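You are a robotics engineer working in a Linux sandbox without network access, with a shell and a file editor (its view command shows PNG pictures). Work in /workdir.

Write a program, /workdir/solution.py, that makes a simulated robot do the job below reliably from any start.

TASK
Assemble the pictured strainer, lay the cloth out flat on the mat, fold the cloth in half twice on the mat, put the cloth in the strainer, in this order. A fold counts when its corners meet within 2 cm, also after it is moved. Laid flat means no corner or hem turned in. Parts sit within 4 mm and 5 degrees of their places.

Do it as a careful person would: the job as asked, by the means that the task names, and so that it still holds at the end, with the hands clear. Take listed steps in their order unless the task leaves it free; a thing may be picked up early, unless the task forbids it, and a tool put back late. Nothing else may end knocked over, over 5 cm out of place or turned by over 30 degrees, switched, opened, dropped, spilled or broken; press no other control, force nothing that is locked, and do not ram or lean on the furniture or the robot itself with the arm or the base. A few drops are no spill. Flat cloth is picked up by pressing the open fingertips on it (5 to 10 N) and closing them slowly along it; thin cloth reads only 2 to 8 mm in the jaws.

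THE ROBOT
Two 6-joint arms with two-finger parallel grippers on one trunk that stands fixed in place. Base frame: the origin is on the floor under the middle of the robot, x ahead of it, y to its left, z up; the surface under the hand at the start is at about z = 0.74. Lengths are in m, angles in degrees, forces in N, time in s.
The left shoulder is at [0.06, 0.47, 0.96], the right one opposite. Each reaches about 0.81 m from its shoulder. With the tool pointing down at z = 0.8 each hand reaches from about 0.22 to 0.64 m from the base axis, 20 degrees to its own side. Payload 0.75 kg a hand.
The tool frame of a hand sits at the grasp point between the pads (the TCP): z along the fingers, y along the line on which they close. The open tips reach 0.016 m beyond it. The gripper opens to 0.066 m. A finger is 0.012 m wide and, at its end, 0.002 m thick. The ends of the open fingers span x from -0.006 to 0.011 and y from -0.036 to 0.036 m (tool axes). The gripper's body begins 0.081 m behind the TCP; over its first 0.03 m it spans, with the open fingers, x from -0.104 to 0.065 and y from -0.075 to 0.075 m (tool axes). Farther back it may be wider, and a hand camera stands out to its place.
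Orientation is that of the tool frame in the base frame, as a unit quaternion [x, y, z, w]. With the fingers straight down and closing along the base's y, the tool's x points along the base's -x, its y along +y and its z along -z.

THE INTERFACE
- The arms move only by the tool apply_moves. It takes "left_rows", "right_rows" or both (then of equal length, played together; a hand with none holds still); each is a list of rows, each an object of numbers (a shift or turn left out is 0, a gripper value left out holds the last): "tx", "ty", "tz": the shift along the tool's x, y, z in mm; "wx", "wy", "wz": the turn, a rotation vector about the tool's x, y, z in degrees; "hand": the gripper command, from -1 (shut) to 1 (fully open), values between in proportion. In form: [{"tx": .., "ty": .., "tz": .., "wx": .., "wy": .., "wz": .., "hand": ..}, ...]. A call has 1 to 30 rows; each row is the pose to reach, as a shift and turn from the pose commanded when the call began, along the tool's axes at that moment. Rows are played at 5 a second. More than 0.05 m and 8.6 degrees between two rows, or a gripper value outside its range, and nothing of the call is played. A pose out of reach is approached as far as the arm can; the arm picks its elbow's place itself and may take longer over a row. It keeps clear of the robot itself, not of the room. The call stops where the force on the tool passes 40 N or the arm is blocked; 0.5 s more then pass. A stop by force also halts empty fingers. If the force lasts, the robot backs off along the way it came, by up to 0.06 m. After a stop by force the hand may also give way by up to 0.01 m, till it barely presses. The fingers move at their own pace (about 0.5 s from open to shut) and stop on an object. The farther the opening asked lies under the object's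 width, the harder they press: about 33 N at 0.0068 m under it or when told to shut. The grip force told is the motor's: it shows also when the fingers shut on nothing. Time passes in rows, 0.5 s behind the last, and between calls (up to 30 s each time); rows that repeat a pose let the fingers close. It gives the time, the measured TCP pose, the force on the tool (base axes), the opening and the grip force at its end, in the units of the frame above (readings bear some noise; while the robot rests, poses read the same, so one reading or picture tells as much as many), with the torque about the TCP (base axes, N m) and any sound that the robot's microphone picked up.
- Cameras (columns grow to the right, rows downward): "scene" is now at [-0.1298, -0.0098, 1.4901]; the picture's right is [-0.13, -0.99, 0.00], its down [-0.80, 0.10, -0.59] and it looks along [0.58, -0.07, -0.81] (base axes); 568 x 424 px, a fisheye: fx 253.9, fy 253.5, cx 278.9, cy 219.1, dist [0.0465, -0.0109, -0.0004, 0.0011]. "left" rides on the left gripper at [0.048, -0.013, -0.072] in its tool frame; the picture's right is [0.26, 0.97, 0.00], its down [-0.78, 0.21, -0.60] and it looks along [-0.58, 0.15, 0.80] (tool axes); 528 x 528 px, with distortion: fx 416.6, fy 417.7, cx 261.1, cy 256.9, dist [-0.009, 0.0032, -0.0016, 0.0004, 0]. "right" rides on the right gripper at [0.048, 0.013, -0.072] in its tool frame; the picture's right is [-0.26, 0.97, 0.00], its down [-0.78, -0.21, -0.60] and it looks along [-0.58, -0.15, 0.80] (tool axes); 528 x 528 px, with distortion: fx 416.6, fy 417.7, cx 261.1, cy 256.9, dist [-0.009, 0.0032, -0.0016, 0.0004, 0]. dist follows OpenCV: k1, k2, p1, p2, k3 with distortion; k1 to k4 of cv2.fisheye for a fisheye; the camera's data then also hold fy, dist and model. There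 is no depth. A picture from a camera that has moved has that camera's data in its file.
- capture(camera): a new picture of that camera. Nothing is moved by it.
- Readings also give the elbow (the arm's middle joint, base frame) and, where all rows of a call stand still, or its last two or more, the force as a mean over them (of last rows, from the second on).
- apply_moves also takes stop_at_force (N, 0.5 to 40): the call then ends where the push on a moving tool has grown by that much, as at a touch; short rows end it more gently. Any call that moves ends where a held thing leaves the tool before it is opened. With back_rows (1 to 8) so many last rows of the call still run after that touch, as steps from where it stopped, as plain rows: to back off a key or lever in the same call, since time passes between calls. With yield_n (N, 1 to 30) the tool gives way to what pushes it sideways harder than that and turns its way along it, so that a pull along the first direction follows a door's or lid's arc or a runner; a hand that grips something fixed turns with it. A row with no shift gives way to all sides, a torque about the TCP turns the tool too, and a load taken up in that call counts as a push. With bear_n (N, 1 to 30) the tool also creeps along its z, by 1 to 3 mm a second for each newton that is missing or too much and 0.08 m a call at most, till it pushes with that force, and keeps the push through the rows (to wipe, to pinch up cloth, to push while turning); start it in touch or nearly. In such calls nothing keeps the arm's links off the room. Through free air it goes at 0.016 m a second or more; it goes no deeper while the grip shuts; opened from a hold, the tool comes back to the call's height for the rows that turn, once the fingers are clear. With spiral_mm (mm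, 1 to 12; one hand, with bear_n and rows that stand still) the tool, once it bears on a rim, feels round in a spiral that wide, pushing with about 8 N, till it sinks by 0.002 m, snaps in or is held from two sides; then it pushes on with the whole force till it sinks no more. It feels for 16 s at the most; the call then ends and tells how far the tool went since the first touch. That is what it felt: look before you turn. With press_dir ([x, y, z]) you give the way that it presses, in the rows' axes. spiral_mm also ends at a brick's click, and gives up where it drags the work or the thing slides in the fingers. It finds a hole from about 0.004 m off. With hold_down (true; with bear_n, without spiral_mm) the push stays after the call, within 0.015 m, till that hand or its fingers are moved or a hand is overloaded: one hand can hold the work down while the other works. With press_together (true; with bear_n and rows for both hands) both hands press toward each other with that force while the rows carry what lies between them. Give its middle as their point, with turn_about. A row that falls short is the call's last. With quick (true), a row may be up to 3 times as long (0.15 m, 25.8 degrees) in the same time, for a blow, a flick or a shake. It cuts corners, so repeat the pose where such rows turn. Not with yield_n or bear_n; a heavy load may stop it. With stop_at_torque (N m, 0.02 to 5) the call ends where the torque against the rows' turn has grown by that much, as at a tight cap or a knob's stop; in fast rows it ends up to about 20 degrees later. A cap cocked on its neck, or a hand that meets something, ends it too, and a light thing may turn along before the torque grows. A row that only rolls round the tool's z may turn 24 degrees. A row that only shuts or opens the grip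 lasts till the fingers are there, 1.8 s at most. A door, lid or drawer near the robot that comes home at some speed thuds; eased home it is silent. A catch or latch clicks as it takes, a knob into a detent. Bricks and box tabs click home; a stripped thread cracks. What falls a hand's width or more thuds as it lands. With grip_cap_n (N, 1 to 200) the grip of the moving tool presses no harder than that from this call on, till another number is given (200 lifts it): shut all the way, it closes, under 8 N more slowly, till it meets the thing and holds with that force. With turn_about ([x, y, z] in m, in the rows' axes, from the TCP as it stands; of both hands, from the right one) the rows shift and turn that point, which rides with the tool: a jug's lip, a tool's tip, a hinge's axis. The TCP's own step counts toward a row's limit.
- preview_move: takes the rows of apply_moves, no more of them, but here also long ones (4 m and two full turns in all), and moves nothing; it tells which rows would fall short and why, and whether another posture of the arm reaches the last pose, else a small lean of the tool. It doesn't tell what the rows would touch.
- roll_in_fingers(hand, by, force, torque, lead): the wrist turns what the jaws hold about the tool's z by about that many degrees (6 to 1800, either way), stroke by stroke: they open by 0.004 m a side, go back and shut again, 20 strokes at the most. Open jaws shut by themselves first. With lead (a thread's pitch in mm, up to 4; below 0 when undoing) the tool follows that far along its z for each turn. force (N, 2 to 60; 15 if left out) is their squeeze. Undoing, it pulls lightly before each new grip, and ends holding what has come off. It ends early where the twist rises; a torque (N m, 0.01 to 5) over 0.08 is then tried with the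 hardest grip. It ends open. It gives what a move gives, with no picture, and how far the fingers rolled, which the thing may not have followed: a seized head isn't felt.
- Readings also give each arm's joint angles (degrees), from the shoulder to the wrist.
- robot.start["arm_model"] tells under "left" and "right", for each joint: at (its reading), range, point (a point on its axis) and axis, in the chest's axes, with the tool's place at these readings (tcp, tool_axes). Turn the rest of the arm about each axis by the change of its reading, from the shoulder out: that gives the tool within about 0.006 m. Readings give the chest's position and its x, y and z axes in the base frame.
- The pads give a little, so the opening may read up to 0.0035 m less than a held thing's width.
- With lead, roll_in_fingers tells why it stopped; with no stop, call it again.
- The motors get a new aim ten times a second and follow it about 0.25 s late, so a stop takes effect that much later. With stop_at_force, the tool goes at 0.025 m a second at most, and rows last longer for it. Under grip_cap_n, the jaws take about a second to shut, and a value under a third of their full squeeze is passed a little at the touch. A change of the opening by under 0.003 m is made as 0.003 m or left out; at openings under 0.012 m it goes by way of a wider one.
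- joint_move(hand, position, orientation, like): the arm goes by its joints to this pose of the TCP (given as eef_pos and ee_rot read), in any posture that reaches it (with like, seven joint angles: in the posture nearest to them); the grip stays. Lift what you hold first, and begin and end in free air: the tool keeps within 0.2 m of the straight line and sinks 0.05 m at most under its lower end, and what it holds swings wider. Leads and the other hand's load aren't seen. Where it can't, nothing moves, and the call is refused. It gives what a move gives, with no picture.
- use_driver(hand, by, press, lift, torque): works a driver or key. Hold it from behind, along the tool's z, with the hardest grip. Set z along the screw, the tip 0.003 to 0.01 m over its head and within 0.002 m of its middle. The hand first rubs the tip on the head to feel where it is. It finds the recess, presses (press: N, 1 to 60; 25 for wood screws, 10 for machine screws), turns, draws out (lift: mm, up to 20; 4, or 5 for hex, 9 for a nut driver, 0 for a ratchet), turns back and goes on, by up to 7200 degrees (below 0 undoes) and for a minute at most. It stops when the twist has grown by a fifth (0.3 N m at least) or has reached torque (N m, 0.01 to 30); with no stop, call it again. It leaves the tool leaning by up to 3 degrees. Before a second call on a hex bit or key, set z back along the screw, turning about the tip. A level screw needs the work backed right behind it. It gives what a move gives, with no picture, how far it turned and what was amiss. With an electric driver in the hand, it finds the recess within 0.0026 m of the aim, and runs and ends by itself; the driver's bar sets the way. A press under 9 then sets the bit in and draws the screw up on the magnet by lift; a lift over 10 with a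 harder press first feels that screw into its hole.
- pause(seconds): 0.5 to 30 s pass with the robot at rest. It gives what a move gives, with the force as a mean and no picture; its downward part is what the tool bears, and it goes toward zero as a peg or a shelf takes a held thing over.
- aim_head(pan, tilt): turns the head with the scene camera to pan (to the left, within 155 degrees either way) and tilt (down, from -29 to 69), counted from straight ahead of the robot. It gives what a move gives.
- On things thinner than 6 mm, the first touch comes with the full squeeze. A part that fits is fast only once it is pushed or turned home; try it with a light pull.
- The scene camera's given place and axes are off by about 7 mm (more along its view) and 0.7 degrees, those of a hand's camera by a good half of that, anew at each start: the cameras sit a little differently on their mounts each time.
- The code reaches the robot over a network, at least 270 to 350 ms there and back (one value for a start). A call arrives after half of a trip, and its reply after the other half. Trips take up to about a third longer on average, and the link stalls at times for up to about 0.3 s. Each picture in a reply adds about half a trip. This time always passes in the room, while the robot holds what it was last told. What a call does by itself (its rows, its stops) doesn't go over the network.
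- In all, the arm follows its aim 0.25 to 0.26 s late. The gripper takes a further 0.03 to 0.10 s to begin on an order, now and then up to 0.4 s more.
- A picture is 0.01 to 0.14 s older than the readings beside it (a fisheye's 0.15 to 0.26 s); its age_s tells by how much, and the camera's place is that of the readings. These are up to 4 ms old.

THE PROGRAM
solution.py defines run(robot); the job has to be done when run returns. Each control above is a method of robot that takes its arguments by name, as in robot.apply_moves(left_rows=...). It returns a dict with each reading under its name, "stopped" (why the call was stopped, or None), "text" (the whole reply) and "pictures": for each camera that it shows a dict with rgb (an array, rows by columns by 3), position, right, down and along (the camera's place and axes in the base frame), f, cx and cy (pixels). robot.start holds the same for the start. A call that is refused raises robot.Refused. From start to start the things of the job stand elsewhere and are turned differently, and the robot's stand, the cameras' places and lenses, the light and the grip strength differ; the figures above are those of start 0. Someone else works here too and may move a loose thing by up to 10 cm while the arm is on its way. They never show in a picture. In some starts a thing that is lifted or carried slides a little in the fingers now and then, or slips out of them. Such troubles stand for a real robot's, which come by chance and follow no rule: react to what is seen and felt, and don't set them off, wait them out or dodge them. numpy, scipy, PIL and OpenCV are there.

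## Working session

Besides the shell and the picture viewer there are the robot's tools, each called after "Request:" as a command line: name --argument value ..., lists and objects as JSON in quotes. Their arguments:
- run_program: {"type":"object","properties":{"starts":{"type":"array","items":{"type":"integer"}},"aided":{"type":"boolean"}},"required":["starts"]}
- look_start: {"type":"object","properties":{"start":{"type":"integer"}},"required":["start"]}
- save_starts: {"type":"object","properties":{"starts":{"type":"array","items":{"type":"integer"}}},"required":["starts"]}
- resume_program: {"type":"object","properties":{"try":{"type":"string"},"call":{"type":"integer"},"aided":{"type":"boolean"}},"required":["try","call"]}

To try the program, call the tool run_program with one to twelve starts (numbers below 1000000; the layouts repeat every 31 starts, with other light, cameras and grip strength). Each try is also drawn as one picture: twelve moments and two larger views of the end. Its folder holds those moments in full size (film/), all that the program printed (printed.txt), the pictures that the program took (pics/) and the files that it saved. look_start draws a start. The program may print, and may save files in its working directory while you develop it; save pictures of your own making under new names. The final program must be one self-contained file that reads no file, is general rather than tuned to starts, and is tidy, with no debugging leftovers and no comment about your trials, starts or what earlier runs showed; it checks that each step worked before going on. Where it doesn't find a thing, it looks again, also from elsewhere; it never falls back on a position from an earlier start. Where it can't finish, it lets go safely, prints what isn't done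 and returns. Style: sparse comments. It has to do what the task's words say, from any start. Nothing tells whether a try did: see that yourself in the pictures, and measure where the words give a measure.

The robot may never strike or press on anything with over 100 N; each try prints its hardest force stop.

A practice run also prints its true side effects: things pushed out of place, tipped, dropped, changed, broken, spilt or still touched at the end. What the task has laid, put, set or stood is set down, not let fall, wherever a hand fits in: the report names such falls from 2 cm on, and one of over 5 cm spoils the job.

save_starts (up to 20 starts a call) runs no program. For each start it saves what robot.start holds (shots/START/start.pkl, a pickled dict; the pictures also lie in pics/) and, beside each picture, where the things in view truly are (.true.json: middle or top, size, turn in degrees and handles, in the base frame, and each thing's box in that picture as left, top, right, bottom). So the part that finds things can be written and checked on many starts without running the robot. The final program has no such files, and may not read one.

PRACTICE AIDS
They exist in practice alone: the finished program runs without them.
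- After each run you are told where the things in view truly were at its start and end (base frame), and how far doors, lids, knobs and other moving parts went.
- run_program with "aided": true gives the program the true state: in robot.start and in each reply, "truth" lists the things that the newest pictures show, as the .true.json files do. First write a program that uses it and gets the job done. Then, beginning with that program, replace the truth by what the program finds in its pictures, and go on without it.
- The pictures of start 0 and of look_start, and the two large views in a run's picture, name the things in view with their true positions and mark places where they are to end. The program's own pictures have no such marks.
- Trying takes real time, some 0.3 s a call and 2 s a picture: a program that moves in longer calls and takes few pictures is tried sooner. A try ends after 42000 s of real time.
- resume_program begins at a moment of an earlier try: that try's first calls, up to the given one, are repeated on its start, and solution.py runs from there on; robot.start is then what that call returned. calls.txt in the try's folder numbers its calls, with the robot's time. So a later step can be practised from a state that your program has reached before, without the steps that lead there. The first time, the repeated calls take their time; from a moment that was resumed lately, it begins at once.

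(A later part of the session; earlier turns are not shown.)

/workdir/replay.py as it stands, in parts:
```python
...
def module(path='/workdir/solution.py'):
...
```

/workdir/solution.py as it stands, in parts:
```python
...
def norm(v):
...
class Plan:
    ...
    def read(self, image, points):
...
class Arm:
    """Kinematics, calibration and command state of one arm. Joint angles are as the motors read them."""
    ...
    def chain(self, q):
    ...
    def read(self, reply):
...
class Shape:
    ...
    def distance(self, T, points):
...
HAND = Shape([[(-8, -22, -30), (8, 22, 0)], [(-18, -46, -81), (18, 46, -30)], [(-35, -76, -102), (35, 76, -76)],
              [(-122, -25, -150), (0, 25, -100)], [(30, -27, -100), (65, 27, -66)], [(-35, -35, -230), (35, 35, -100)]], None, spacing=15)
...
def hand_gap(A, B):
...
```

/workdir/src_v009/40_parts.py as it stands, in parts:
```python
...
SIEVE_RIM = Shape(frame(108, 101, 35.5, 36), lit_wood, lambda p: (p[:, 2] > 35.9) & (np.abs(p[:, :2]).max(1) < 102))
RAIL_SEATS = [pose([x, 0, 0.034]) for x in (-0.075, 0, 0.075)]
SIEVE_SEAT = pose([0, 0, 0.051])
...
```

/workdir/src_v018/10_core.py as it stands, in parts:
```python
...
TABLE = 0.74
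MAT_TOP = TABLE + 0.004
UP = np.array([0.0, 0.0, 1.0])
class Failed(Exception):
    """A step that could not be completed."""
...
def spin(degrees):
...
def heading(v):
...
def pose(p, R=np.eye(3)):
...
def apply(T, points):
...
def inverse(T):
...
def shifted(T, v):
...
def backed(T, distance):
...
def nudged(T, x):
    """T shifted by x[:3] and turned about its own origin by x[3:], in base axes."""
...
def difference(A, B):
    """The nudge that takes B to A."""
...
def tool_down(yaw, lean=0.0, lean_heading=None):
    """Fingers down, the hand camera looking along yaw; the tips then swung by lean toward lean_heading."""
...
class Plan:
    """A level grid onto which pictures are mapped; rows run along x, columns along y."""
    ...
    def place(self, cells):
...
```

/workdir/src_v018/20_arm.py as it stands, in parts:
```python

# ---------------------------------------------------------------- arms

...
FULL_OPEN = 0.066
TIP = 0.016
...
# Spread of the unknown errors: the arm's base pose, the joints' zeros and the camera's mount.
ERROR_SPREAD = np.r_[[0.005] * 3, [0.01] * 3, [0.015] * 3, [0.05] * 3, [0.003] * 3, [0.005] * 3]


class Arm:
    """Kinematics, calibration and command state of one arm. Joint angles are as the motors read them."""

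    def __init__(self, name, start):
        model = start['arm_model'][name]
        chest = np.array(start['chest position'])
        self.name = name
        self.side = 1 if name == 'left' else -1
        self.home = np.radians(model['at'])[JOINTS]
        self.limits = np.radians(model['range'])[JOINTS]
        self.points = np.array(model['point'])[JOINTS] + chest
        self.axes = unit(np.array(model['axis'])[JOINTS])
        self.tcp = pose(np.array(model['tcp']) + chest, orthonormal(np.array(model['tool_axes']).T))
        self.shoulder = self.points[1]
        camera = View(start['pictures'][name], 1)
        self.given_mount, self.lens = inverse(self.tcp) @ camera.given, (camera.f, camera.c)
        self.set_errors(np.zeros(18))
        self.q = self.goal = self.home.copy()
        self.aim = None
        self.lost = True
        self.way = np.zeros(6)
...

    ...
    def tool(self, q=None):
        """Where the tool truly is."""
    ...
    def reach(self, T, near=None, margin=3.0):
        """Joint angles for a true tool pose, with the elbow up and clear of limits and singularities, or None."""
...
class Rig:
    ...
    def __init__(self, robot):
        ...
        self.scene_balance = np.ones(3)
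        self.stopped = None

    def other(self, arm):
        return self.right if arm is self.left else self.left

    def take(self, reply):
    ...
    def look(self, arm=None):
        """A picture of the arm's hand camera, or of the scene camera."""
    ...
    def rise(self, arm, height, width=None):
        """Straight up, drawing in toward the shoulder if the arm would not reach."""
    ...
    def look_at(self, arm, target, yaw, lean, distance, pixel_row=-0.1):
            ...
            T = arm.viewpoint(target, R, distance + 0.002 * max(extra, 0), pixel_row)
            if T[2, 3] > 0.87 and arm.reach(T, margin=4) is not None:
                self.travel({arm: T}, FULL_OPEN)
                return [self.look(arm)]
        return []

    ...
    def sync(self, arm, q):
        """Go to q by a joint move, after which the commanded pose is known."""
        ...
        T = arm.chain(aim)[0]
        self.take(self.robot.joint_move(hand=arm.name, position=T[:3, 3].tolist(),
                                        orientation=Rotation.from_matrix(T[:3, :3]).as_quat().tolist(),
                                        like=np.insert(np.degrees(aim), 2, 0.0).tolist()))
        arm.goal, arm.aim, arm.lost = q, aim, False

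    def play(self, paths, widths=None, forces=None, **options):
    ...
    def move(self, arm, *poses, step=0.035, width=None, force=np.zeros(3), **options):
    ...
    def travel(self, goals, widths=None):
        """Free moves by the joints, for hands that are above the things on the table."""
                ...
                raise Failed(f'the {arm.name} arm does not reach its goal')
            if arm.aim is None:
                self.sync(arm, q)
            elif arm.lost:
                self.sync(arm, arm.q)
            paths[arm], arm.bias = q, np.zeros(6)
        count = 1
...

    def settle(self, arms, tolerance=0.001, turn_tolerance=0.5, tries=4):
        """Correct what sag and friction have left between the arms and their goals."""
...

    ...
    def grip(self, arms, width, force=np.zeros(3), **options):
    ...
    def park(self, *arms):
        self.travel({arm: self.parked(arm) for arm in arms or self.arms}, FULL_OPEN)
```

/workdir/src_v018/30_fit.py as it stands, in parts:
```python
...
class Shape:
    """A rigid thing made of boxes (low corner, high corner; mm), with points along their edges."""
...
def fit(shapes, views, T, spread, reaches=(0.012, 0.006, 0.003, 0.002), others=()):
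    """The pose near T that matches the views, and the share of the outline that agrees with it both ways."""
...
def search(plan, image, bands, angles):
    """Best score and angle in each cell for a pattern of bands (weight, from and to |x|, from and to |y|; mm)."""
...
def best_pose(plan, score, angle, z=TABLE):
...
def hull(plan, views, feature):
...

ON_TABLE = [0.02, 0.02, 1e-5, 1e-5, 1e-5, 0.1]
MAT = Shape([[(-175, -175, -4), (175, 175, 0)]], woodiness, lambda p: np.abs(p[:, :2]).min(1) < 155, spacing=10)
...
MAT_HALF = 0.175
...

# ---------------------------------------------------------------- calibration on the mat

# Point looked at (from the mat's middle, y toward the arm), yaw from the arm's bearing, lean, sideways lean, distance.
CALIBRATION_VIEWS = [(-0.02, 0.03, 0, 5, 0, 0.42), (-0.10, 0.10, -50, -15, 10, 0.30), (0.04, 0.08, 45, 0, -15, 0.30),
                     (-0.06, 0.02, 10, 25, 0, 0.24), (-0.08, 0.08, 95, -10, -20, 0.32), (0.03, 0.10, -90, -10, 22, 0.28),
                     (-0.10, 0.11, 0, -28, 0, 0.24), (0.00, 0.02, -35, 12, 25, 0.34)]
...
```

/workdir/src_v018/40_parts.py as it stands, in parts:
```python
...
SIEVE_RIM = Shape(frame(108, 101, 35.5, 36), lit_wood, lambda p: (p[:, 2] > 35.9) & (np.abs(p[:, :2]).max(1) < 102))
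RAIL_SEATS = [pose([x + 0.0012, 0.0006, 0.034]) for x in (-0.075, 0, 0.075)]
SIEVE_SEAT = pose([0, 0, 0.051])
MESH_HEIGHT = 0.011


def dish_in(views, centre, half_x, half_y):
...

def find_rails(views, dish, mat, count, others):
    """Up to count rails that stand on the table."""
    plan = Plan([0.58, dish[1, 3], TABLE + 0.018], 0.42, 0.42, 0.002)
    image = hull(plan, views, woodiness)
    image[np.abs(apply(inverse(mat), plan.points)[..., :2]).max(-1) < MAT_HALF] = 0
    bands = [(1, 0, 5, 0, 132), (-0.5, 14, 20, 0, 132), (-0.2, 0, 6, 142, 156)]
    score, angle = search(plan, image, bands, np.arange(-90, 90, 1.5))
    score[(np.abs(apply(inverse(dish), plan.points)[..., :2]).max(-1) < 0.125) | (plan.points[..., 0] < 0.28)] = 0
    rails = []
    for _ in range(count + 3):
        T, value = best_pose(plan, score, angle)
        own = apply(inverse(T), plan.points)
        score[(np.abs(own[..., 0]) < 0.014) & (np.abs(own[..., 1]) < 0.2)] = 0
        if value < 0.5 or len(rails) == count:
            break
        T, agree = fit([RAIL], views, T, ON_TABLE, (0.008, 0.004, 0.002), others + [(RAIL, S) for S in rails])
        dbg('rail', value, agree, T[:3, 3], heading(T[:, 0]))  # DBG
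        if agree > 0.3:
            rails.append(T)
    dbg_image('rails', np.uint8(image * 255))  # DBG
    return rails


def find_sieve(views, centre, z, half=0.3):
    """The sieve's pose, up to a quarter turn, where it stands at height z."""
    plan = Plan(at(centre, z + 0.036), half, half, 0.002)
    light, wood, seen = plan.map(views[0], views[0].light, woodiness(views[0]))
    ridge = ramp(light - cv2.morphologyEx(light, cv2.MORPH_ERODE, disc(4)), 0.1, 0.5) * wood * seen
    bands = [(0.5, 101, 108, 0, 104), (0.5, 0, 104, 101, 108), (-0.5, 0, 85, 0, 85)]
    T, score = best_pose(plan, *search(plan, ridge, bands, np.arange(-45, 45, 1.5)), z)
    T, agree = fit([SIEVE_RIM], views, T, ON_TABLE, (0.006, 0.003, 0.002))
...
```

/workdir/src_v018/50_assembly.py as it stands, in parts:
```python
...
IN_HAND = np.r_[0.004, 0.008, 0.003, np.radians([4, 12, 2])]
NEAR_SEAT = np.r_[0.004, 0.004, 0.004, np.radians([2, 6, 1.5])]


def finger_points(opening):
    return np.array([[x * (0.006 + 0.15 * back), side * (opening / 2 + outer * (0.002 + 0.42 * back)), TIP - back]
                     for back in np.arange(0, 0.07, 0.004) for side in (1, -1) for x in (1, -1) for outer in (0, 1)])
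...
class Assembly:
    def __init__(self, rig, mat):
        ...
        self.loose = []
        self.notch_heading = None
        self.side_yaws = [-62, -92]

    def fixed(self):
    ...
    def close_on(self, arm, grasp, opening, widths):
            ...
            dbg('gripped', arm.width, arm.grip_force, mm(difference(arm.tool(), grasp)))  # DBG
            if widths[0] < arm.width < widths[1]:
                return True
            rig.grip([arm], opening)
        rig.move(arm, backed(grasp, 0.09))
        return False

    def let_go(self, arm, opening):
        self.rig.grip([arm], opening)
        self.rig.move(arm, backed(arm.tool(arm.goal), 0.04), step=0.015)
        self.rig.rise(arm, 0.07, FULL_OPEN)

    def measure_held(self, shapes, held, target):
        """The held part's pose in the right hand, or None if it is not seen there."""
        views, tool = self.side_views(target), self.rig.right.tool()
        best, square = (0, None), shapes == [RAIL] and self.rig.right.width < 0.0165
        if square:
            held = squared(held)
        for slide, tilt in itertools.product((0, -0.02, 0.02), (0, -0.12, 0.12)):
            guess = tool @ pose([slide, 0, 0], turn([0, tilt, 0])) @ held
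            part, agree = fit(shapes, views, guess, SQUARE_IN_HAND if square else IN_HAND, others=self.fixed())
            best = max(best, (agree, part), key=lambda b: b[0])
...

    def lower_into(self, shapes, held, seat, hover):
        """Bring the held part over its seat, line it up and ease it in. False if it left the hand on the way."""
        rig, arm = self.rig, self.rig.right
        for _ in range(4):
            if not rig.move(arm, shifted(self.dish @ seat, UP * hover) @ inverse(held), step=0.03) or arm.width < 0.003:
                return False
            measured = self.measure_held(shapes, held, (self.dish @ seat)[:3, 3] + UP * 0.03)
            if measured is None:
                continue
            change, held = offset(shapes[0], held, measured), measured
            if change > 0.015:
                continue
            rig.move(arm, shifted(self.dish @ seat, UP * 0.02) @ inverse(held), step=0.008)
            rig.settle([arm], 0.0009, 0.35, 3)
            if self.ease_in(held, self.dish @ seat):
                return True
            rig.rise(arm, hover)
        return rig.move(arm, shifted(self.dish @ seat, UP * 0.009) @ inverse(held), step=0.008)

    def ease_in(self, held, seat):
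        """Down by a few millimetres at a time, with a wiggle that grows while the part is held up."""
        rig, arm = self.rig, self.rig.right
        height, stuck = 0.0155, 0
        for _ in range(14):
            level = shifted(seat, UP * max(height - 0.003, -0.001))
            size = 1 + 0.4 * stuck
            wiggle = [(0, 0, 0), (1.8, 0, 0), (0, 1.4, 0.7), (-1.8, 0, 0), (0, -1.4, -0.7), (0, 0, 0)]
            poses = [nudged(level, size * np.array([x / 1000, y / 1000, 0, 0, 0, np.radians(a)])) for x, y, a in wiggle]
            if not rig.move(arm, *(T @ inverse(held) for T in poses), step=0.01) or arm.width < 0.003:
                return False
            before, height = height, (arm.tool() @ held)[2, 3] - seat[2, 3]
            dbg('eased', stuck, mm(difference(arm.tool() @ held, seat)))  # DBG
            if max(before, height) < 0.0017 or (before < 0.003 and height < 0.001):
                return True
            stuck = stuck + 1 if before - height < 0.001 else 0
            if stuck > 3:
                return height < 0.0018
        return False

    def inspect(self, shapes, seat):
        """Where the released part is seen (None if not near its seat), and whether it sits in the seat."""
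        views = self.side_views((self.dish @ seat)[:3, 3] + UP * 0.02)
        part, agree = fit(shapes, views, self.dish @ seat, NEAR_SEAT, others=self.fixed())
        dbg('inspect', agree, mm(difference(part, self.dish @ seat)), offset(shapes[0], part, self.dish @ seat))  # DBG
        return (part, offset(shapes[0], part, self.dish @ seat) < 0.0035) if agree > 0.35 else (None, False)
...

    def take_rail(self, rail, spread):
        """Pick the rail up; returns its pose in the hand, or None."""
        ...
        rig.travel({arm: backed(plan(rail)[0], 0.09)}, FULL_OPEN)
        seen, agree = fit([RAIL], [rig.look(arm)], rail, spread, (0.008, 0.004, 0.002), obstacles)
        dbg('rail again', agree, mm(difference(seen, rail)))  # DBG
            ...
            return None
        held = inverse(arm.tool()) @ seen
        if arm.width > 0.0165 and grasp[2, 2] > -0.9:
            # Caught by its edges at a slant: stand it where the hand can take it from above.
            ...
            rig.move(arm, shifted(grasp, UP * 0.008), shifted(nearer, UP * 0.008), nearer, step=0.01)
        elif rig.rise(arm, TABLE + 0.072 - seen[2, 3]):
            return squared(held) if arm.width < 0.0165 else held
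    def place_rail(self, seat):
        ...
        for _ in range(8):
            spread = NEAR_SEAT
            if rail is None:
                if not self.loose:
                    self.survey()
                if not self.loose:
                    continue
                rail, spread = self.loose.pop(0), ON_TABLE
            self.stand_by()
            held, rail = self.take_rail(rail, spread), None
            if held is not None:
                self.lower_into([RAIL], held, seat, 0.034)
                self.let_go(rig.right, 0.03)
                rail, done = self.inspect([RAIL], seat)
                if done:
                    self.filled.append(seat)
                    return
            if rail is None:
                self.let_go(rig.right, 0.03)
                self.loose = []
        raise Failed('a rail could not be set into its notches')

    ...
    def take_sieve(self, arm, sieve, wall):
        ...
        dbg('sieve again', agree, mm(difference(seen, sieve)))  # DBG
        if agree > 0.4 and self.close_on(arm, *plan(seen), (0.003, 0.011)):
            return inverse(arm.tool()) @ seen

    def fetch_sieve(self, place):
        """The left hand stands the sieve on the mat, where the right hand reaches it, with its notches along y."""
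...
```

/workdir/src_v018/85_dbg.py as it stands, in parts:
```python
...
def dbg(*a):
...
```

View /workdir/start0/pics/000_scene.png

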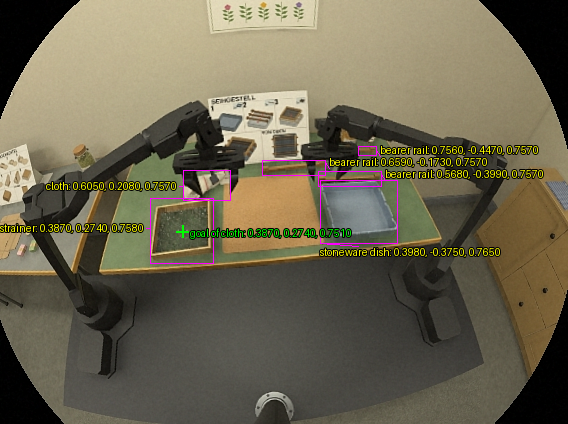

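```bash
cd /workdir && cat > an14.py <<'E'
"""gaps of my hand model at the rows which the robot refused"""
import glob,pickle,re,numpy as np,replay
m=replay.module('/workdir/runs/018_start0/solution.py')
def fore(arm,q):
    T,p,a=arm.chain(q); return np.linspace(p[2],p[4],24)
for d in sorted(glob.glob('runs/018_start*')):
    start,calls,notes=pickle.load(open(d+'/log.pkl','rb'))
    for p in start['pictures'].values(): p.setdefault('rgb',np.zeros((8,8,3),np.uint8))
    arms=[m.Arm(n,start) for n in('left','right')]
    for i,(name,k,r) in enumerate(calls):
        if isinstance(r,str) or 'other arm' not in r['text']: continue
        for a in arms: a.read(r)
        Ts=[a.chain(a.q)[0] for a in arms]; F=[fore(a,a.q) for a in arms]
        line=[l for l in r['text'].split('\n') if 'other arm' in l][0]
        print(d[5:],i,'hand %.3f'%m.hand_gap(*Ts),'hand-fore %.3f'%min(m.HAND.distance(Ts[0],F[1]),m.HAND.distance(Ts[1],F[0])),'fore %.3f'%m.norm(F[0][:,None]-F[1][None]).min(),np.round(Ts[0][:3,3],2),np.round(Ts[1][:3,3],2),line[-70:-20])
E
python3 an14.py
```

```text
018_start1 336 hand 0.007 hand-fore 0.080 fore 0.201 [0.38 0.15 1.06] [0.32 0.   1.03] p) (hand on the other arm); the commanded pose is 
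018_start1 412 hand 0.000 hand-fore 0.081 fore 0.219 [0.39 0.13 1.07] [0.37 0.07 1.04] p) (hand on the other arm); the commanded pose is 
018_start10 553 hand 0.000 hand-fore 0.047 fore 0.169 [ 0.44 -0.06  0.95] [ 0.36 -0.08  1.07] 1: the arm would meet the other arm; short by 0.02
018_start10 569 hand 0.000 hand-fore 0.032 fore 0.146 [ 0.42 -0.04  0.97] [ 0.36 -0.08  1.07] 0: the arm would meet the other arm; short by 0.00
018_start10 657 hand 0.000 hand-fore 0.100 fore 0.229 [ 0.38 -0.07  1.04] [ 0.32 -0.18  1.11] ed (hand on the other arm); the commanded pose is 
018_start11 546 hand 0.003 hand-fore 0.033 fore 0.171 [ 0.44 -0.01  0.91] [ 0.3  -0.04  1.02] 7: the arm would meet the other arm; short by 0.01
018_start3 278 hand 0.000 hand-fore 0.084 fore 0.226 [0.48 0.03 1.13] [ 0.41 -0.02  0.98] 8: the arm would meet the other arm; short by 0.01
018_start3 279 hand 0.000 hand-fore 0.095 fore 0.239 [0.48 0.03 1.13] [ 0.41 -0.03  0.98] 4: the arm would meet the other arm; short by 0.02
018_start3 280 hand 0.000 hand-fore 0.105 fore 0.246 [0.49 0.04 1.12] [ 0.41 -0.03  0.98] ed (hand on the other arm); the commanded pose is 
018_start3 376 hand 0.000 hand-fore 0.060 fore 0.177 [ 0.43 -0.05  1.05] [ 0.34 -0.11  1.05] ed (hand on the other arm); the commanded pose is 
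018_start3 413 hand 0.000 hand-fore 0.020 fore 0.178 [0.4  0.06 0.98] [ 0.28 -0.04  1.08] 1: the arm would meet the other arm; short by 0.02
018_start7 453 hand 0.000 hand-fore 0.027 fore 0.162 [0.5  0.05 1.02] [ 0.35 -0.07  1.08] 2: the arm would meet the other arm; short by 0.02
018_start7 572 hand 0.000 hand-fore 0.055 fore 0.138 [ 0.42 -0.02  1.14] [ 0.27 -0.03  1.08] 7: the arm would meet the other arm; short by 0.01
018_start7 573 hand 0.000 hand-fore 0.055 fore 0.138 [ 0.42 -0.03  1.14] [ 0.27 -0.03  1.08] 2: the arm would meet the other arm; short by 0.01
018_start7 593 hand 0.000 hand-fore 0.039 fore 0.179 [ 0.42 -0.05  1.  ] [ 0.26 -0.06  1.13] 11: the arm would meet the other arm; short by 0.0
018_start8 308 hand 0.001 hand-fore 0.082 fore 0.206 [ 0.43 -0.06  1.05] [ 0.27 -0.11  1.04] ed (hand on the other arm); the commanded pose is 
018_start8 497 hand 0.000 hand-fore 0.031 fore 0.186 [ 0.4  -0.04  0.91] [ 0.26 -0.14  1.02] 7: the arm would meet the other arm; short by 0.00
018_start8 686 hand 0.000 hand-fore 0.026 fore 0.165 [ 0.43 -0.    1.14] [ 0.33 -0.04  1.  ] 4: the arm would meet the other arm; short by 0.00
018_start8 687 hand 0.000 hand-fore 0.031 fore 0.154 [ 0.43 -0.01  1.11] [ 0.33 -0.04  1.  ] 3: the arm would meet the other arm; short by 0.01
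018_start8 688 hand 0.000 hand-fore 0.031 fore 0.154 [ 0.43 -0.01  1.11] [ 0.33 -0.04  1.  ] 3: the arm would meet the other arm; short by 0.00
018_start9 459 hand 0.000 hand-fore 0.047 fore 0.102 [ 0.42 -0.    1.  ] [ 0.28 -0.01  0.97] 0: the arm would meet the other arm; short by 0.02
```

```bash
cd /workdir && python3 - <<'E'
import re
s=open('src/30_fit.py').read()
i=s.index("ON_TABLE = [")
open('src/15_shapes.py','w').write(s[:i].rstrip()+'\n')
rest=s[i:]
j=rest.index("# ------")
open('src/30_calibration.py','w').write("\n\n# ---------------------------------------------------------------- calibration on the mat\n\n"+rest[:j].rstrip()+"\n"+rest[j:].split('\n',2)[2])
import os; os.remove('src/30_fit.py')

a=open('src/20_arm.py').read()
a=a.replace('''ERROR_SPREAD = np.r_[[0.005] * 3, [0.01] * 3, [0.015] * 3, [0.05] * 3, [0.003] * 3, [0.005] * 3]
''','''ERROR_SPREAD = np.r_[[0.005] * 3, [0.01] * 3, [0.015] * 3, [0.05] * 3, [0.003] * 3, [0.005] * 3]
SAFE_HEIGHT = 0.87
FOREARM_RADIUS = 0.03
HAND = Shape([[(-8, -22, -30), (8, 22, 0)], [(-18, -46, -81), (18, 46, -30)], [(-35, -76, -102), (35, 76, -76)],
              [(-122, -25, -150), (0, 25, -100)], [(30, -27, -100), (65, 27, -66)], [(-35, -35, -230), (35, 35, -100)]],
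             None, spacing=15)


def tips(T):
    return apply(T, [0, 0, TIP])


def hand_gap(A, B):
    return min(HAND.distance(A, apply(B, HAND.points)), HAND.distance(B, apply(A, HAND.points)))


def arm_gap(joints):
    """The least distance between the two arms' hands and forearms at these joint angles."""
    hands = [arm.tool(q) for arm, q in joints.items()]
    forearms = [np.linspace(*arm.chain(q)[1][[2, 4]], 20) for arm, q in joints.items()]
    return min(hand_gap(*hands), *(HAND.distance(T, line) - FOREARM_RADIUS for T, line in zip(hands, forearms[::-1])))
''')
a=a.replace('''        self.stopped = None

    def other''','''        self.stopped = None
        self.holding = []

    def other''')
a=a.replace('''            if T[2, 3] > 0.87 and arm.reach(T, margin=4) is not None:
                self.travel({arm: T}, FULL_OPEN)
                return [self.look(arm)]
''','''            if T[2, 3] > SAFE_HEIGHT and arm.reach(T, margin=4) is not None and self.way({arm: T}):
                self.go({arm: T})
                return [self.look(arm)]
''')
a=a.replace('''        self.take(self.robot.joint_move(hand=arm.name, position=T[:3, 3].tolist(),
                                        orientation=Rotation.from_matrix(T[:3, :3]).as_quat().tolist(),
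                                        like=np.insert(np.degrees(aim), 2, 0.0).tolist()))
        arm.goal, arm.aim, arm.lost = q, aim, False
''','''        with contextlib.suppress(self.robot.Refused):
            self.take(self.robot.joint_move(hand=arm.name, position=T[:3, 3].tolist(),
                                            orientation=Rotation.from_matrix(T[:3, :3]).as_quat().tolist(),
                                            like=np.insert(np.degrees(aim), 2, 0.0).tolist()))
            arm.goal, arm.aim, arm.lost = q, aim, False
''')
a=a.replace('''        self.q = self.goal = self.home.copy()
        self.aim = None
''','''        self.q = self.goal = self.aim = self.home.copy()
''')
a=a.replace('''            if arm.aim is None:
                self.sync(arm, q)
            elif arm.lost:
                self.sync(arm, arm.q)
''','''            if arm.lost:
                self.sync(arm, arm.q)
''')
a=a.replace('''    def settle(self''','''    def way(self, goals):
        """Stages of free moves to the goals in which the arms keep apart, or None."""
        def apart(stages):
            joints = [{arm: arm.goal for arm in self.arms}]
            for stage in stages:
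                joints.append(joints[-1] | {arm: arm.reach(T, margin=0) for arm, T in stage.items()})
            return all(q is not None for qs in joints for q in qs.values()) and all(
                arm_gap({arm: a[arm] + (b[arm] - a[arm]) * t for arm in a}) > least
                for a, b in zip(joints, joints[1:]) for t in np.linspace(0.1, 1, 12))

        least = min(0.008, arm_gap({arm: arm.goal for arm in self.arms}))
        free = [arm for arm in self.arms if arm not in self.holding]
        back = {arm: shifted(arm.tool(arm.goal), [0, 0.09 * arm.side, 0.01]) for arm in free}
        short = {arm: shifted(T, [0, 0.09 * arm.side, 0.01]) for arm, T in goals.items()}
        parked = {arm: self.parked(arm) for arm in free}
        ways = [[goals], [short, goals], [back, goals], [back, short, goals], [parked, goals], [back, parked, goals],
                [parked, short, goals]]
        return next(filter(apart, ways), None)

    def go(self, goals, widths=FULL_OPEN):
        """Free moves at a safe height; a free arm makes room."""
        for _ in range(3):
            for arm in self.arms:
                if arm not in self.holding and tips(arm.tool())[2] < SAFE_HEIGHT - 0.025:
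                    self.rise(arm, SAFE_HEIGHT - tips(arm.tool(arm.goal))[2])
            way = self.way(goals)
            dbg('NO WAY') if not way else None  # DBG
            if way and all(self.travel(stage, widths) for stage in way):
                return
            for arm in set(self.arms) - set(self.holding):
                with contextlib.suppress(Failed):
                    self.move(arm, shifted(arm.tool(arm.goal), [0, 0.05 * arm.side, 0]))
        raise Failed('the hands are in each other\\'s way')

    def settle(self''')
a=a.replace('''        self.travel({arm: self.parked(arm) for arm in arms or self.arms}, FULL_OPEN)''','''        away = [arm for arm in arms or self.arms if norm(difference(arm.tool(), self.parked(arm))) > 0.05 or arm.width < 0.06]
        if away:
            self.go({arm: self.parked(arm) for arm in away})''')
open('src/20_arm.py','w').write(a)
E
cat src/30_calibration.py | head -24; grep -n "travel" src/*.py; head -5 runs/018_start0/calls.txt; python3 - <<'E'
import pickle
start,calls,notes=pickle.load(open('/workdir/runs/018_start0/log.pkl','rb'))
for c in calls[:3]: print(c[0],c[2]['time_s'],c[2]['text'][:300])
E
```

```text
# ---------------------------------------------------------------- calibration on the mat

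ON_TABLE = [0.02, 0.02, 1e-5, 1e-5, 1e-5, 0.1]
MAT = Shape([[(-175, -175, -4), (175, 175, 0)]], woodiness, lambda p: np.abs(p[:, :2]).min(1) < 155, spacing=10)
MAT_OFF_SIEVE = Shape(MAT.boxes * 1000, woodiness, lambda p: (np.abs(p[:, :2]).min(1) < 155) & (p[:, 1] < 140), spacing=10)
MAT_HALF = 0.175
MAT_COLOUR = np.exp([0.24, 0.0, -0.44])
# Point looked at (from the mat's middle, y toward the arm), yaw from the arm's bearing, lean, sideways lean, distance.
CALIBRATION_VIEWS = [(-0.02, 0.03, 0, 5, 0, 0.42), (-0.10, 0.10, -50, -15, 10, 0.30), (0.04, 0.08, 45, 0, -15, 0.30),
                     (-0.06, 0.02, 10, 25, 0, 0.24), (-0.08, 0.08, 95, -10, -20, 0.32), (0.03, 0.10, -90, -10, 22, 0.28),
                     (-0.10, 0.11, 0, -28, 0, 0.24), (0.00, 0.02, -35, 12, 25, 0.34)]


def find_mat(rig):
    for tilt in (45, 52, 38):
        rig.take(rig.robot.aim_head(pan=0, tilt=tilt))
        view = rig.look()
        plan = Plan([0.5, 0, MAT_TOP], 0.4, 0.7, 0.003)
        wood, _ = plan.map(view, woodiness(view))
        mask = largest(cv2.morphologyEx((wood > 0.5).astype(np.uint8), cv2.MORPH_OPEN, disc(13)))
        if mask.any():
            centre, size, angle = plan.box(mask)
src/20_arm.py:286:    def travel(self, goals, widths=None):
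src/20_arm.py:331:            if way and all(self.travel(stage, widths) for stage in way):
src/30_calibration.py:87:                    rig.travel({arm: T})
src/50_assembly.py:58:        self.rig.travel({self.rig.left: pose([0.3, self.mat[1, 3] + 0.2, 1.0], tool_down(-65, 10))}, FULL_OPEN)
src/50_assembly.py:173:        rig.travel({arm: backed(plan(rail)[0], 0.09)}, FULL_OPEN)
src/50_assembly.py:246:        self.rig.travel({arm: backed(plan(sieve)[0], 0.1)}, FULL_OPEN)
src/70_cloth.py:91:            if all(rig.travel(stage, widths) for stage in way):
1 2.5 s joint_move
2 4.7 s joint_move
3 5.8 s apply_moves
4 7.2 s aim_head
5 7.6 s capture
joint_move 2.5 time_s: 2.5
left_eef_pos: [0.3402, 0.5605, 0.981]
left_ee_rot: [-0.002, 1.0, 0.0, 0.001]
left_ft_force: [2.3, 0.5, 0.2]
left_moment: [-0.01, 0.06, 0.04]
left_width: 0.066
left_grasp_force: 0.0
left_joint angles: [-17.9, -10.0, 0.0, 116.4, 0.0, 73.5, -17.8]
left_elbow: [0.0659, 0.472, 1.2661]
right_e
joint_move 4.7 time_s: 4.7
left_eef_pos: [0.34, 0.5604, 0.9808]
left_ee_rot: [-0.001, 1.0, 0.0, 0.001]
left_ft_force: [3.3, 1.1, 0.4]
left_moment: [-0.02, 0.06, 0.04]
left_width: 0.066
left_grasp_force: 0.0
left_joint angles: [-17.9, -10.0, 0.0, 116.5, 0.0, 73.5, -17.8]
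left_elbow: [0.0659, 0.472, 1.2661]
right_ee
apply_moves 5.8 time_s: 5.8
left_eef_pos: [0.3398, 0.5604, 0.9807]
left_ee_rot: [-0.001, 1.0, 0.0, 0.001]
left_ft_force: [2.4, 0.2, 0.6]
left_mean force: [2.21, 0.47, 0.49]
left_moment: [0.01, 0.0, 0.04]
left_width: 0.066
left_grasp_force: 0.0
left_joint angles: [-17.9, -10.0, 0.0, 116.5, 0.0, 73.5, -17.8]
left_elb
```

```bash
cd /workdir && python3 - <<'E'
p=open('src/40_parts.py').read()
p=p.replace("RAIL_SEATS = [pose([x + 0.0012, 0.0006, 0.034]) for x in (-0.075, 0, 0.075)]","RAIL_SEATS = [pose([x, 0, 0.034]) for x in (-0.075, 0, 0.075)]")
i=p.index("def find_rails"); j=p.index("def find_sieve")
p=p[:i]+'''def find_rails(views, dish, mat, count, others):
    """Up to count rails that stand on the table or have fallen on the dish."""
    rails = []
    for height in (0, 0.042, 0.024, 0.058):
        if len(rails) == count:
            break
        plan = Plan([0.58, dish[1, 3], TABLE + height + 0.018], 0.42, 0.42, 0.002)
        image = hull(plan, views, woodiness)
        image[np.abs(apply(inverse(mat), plan.points)[..., :2]).max(-1) < MAT_HALF] = 0
        for _, S in others[1:] + [(RAIL, S) for S in rails]:
            image[np.all(np.abs(apply(inverse(S), plan.points)[..., :2]) < [0.011, 0.14], -1)] = 0
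        bands = [(1, 0, 5, 0, 132), (-0.5, 14, 20, 0, 132), (-0.2, 0, 6, 142, 156)]
        score, angle = search(plan, image, bands, np.arange(-90, 90, 1.5))
        from_dish = np.abs(apply(inverse(dish), plan.points)[..., :2]).max(-1)
        score[(from_dish > 0.2 if height else from_dish < 0.125) | (plan.points[..., 0] < 0.25)] = 0
        for _ in range(count + 3):
            T, value = best_pose(plan, score, angle, TABLE + height)
            score[np.all(np.abs(apply(inverse(T), plan.points)[..., :2]) < [0.014, 0.2], -1)] = 0
            if value < (0.35 if height else 0.5) or len(rails) == count:
                break
            T, agree = fit([RAIL], views, T, ASKEW if height else ON_TABLE, others=others + [(RAIL, S) for S in rails],
                           reaches=(0.016, 0.012, 0.008, 0.004, 0.002)[0 if height else 2:])
            dbg('rail', height, value, agree, T[:3, 3], heading(T[:, 0]))  # DBG
            if agree > 0.3:
                rails.append(T)
        dbg_image('rails', np.uint8(image * 255))  # DBG
    return rails


'''+p[j:]
p=p.replace("MESH_HEIGHT = 0.011\n","MESH_HEIGHT = 0.011\nASKEW = np.r_[0.01, 0.01, 0.01, np.radians([8, 8, 4])]\n")
open('src/40_parts.py','w').write(p)

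a=open('src/50_assembly.py').read()
a=a.replace('''NEAR_SEAT = np.r_[0.004, 0.004, 0.004, np.radians([2, 6, 1.5])]
''','''NEAR_SEAT = np.r_[0.004, 0.004, 0.004, np.radians([2, 6, 1.5])]
# A part that is held up is tried again beside the place where its seat is seen: x and y in mm, heading in degrees.
TRIES = [(-0.3, -0.5, 0), (-1.2, -0.5, 0), (0.7, -0.5, 0), (-0.3, -1.8, 0.35), (-0.3, 1, -0.35), (-2.1, -0.5, 0), (1.6, -0.5, 0),
         (-1.2, -1.8, -0.35), (0.7, 1, 0.35)]
''')
a=a.replace("self.rig.travel({self.rig.left: pose([0.3, self.mat[1, 3] + 0.2, 1.0], tool_down(-65, 10))}, FULL_OPEN)","self.rig.go({self.rig.left: pose([0.3, self.mat[1, 3] + 0.2, 1.0], tool_down(-65, 10))})")
a=a.replace("rig.travel({arm: backed(plan(rail)[0], 0.09)}, FULL_OPEN)","rig.go({arm: backed(plan(rail)[0], 0.09)})")
a=a.replace("self.rig.travel({arm: backed(plan(sieve)[0], 0.1)}, FULL_OPEN)","self.rig.go({arm: backed(plan(sieve)[0], 0.1)})")
a=a.replace('''            if widths[0] < arm.width < widths[1]:
                return True
''','''            if widths[0] < arm.width < widths[1]:
                rig.holding = [arm]
                return True
''')
a=a.replace('''    def let_go(self, arm, opening):
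        self.rig.grip([arm], opening)
        self.rig.move(arm, backed(arm.tool(arm.goal), 0.04), step=0.015)
        self.rig.rise(arm, 0.07, FULL_OPEN)
''','''    def let_go(self, arm, opening):
        self.rig.holding = []
        self.rig.grip([arm], opening)
        self.rig.move(arm, backed(arm.tool(arm.goal), 0.04), step=0.015)
        self.rig.rise(arm, 0.07, FULL_OPEN)

    def put_back(self, held, place):
        """Stand a part that did not go in where it was taken from."""
        arm = self.rig.right
        if arm.width > 0.003:
            above = shifted(place, UP * ((arm.tool(arm.goal) @ held)[2, 3] - place[2, 3]))
            if self.rig.move(arm, above @ inverse(held), step=0.025):
                self.rig.move(arm, place @ inverse(held), step=0.008)
''')
i=a.index("    def lower_into"); j=a.index("    def inspect")
a=a[:i]+'''    def lower_into(self, shapes, held, seat, hover):
        """Bring the held part over its seat, line it up and ease it in, or else put it back. True if it went in."""
        rig, arm = self.rig, self.rig.right
        tries = iter(TRIES)
        for _ in range(len(TRIES)):
            if not rig.move(arm, shifted(self.dish @ seat, UP * hover) @ inverse(held), step=0.03) or arm.width < 0.003:
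                break
            measured = self.measure_held(shapes, held, (self.dish @ seat)[:3, 3] + UP * 0.03)
            if measured is None:
                continue
            change, held = offset(shapes[0], held, measured), measured
            if change < 0.015:
                x, y, degrees = next(tries)
                if self.ease_in(held, self.dish @ seat @ pose([x / 1000, y / 1000, 0], spin(degrees))):
                    return True
                rig.rise(arm, hover - (arm.tool(arm.goal) @ held)[2, 3] + (self.dish @ seat)[2, 3])
        dbg('GAVE UP', arm.width)  # DBG
        self.put_back(held, self.taken_from)
        return False

    def ease_in(self, held, seat):
        """Straight down, kept in line by the readings until just above the notches. False if the part is held up."""
        rig, arm = self.rig, self.rig.right
        trim = np.zeros(6)
        for height in (0.023, 0.0195, 0.016, 0.013, 0.0105, 0.0055, -0.001):
            goal = shifted(seat, UP * height)
            if not rig.move(arm, nudged(goal, trim) @ inverse(held), step=0.006) or arm.width < 0.003:
                return False
            error = difference(arm.tool() @ held, goal)
            dbg('eased', height, mm(error))  # DBG
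            if height > 0.018:
                trim -= 0.8 * error
            elif height > 0.01:
                trim -= np.where(np.abs(error) > [0.0002, 0.0004, 1, 1, 1, 0.002], 0.7 * error, 0)
            if 0 < height < 0.018 and error[2] > 0.0035:
                return False
        if 0.0024 < error[2] < 0.0045:
            wiggle = [nudged(goal, trim + [0, y, 0, 0, 0, y * 4]) for y in (0.003, -0.003, 0)]
            rig.move(arm, *(T @ inverse(held) for T in wiggle), step=0.003)
            error = difference(arm.tool() @ held, goal)
            dbg('eased', 'wiggled', mm(error))  # DBG
        return error[2] < 0.003 and arm.width > 0.003

'''+a[j:]
a=a.replace('''        part, agree = fit(shapes, views, self.dish @ seat, NEAR_SEAT, others=self.fixed())
''','''        for x, z in ((0, 0), (0, 0.008), (0.012, 0.008), (-0.012, 0.008)):
            part, agree = fit(shapes, views, shifted(self.dish @ seat, [x, 0, z]), NEAR_SEAT, others=self.fixed())
            if agree > 0.35:
                break
''')
a=a.replace('''        self.notch_heading = None
''','''        self.notch_heading = None
        self.taken_from = None
''')
a=a.replace('''        held = inverse(arm.tool()) @ seen
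        if arm.width > 0.0165''','''        held, self.taken_from = inverse(arm.tool()) @ seen, seen
        if arm.width > 0.0165''')
a=a.replace('''        elif rig.rise(arm, TABLE + 0.072 - seen[2, 3]):''','''        elif rig.rise(arm, max(TABLE + 0.072 - seen[2, 3], 0.035)):''')
a=a.replace('''            spread = NEAR_SEAT
            if rail is None:
                if not self.loose:
                    self.survey()
                if not self.loose:
                    continue
                rail, spread = self.loose.pop(0), ON_TABLE
            self.stand_by()
            held, rail = self.take_rail(rail, spread), None
            if held is not None:
                self.lower_into([RAIL], held, seat, 0.034)
                self.let_go(rig.right, 0.03)
                rail, done = self.inspect([RAIL], seat)
                if done:
                    self.filled.append(seat)
                    return
            if rail is None:
                self.let_go(rig.right, 0.03)
                self.loose = []
''','''            if rail is None:
                if not self.loose:
                    self.survey()
                if not self.loose:
                    continue
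                rail = self.loose.pop(0)
            self.stand_by()
            held, rail = self.take_rail(rail), None
            went_in = held is not None and self.lower_into([RAIL], held, seat, 0.034)
            if rig.holding:
                self.let_go(rig.right, 0.03)
            if went_in:
                rail, done = self.inspect([RAIL], seat)
                if done:
                    self.filled.append(seat)
                    return
            if rail is None:
                self.loose = []
''')
a=a.replace("    def take_rail(self, rail, spread):","    def take_rail(self, rail):")
a=a.replace('''        seen, agree = fit([RAIL], [rig.look(arm)], rail, spread, (0.008''','''        spread = ON_TABLE if rail[2, 3] < TABLE + 0.003 else NEAR_SEAT
        seen, agree = fit([RAIL], [rig.look(arm)], rail, spread, (0.008''')
a=a.replace('''        if agree > 0.4 and self.close_on(arm, *plan(seen), (0.003, 0.011)):
            return''','''        if agree > 0.4 and self.close_on(arm, *plan(seen), (0.003, 0.011)):
            if seen[2, 3] < MAT_TOP + 0.005:
                self.taken_from = seen
            return''')
open('src/50_assembly.py','w').write(a)
E
sed -n '/def place_sieve/,$p' src/50_assembly.py
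```

```text
    def place_sieve(self):
        rig, arm = self.rig, self.rig.right
        middle = self.mat[:3, 3]
        place = pose([middle[0] - 0.065, np.clip(0, middle[1] - 0.05, middle[1] + 0.05), MAT_TOP], self.dish[:3, :3])
        sieve = None
        for _ in range(8):
            if sieve is None:
                rig.park()
                if not self.fetch_sieve(place):
                    continue
                rig.park(rig.left)
                sieve = self.sight_sieve(arm, place[:3, 3])
                if sieve is None:
                    continue
            else:
                self.stand_by()
            held, sieve = self.take_sieve(arm, sieve, 180), None
            if held is None:
                continue
            if rig.rise(arm, TABLE + 0.095 - (arm.tool() @ held)[2, 3]):
                self.lower_into([SIEVE, SIEVE_RIM], held, SIEVE_SEAT, 0.04)
            self.let_go(arm, 0.024)
            sieve, done = self.inspect([SIEVE, SIEVE_RIM], SIEVE_SEAT)
            if done:
                return
        raise Failed('the sieve could not be set on the rails')


def assemble(rig, mat):
    """Returns the sieve's pose."""
    work = Assembly(rig, mat)
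    for seat in RAIL_SEATS:
        work.place_rail(seat)
    work.place_sieve()
    rig.park()
    return work.dish @ SIEVE_SEAT
```

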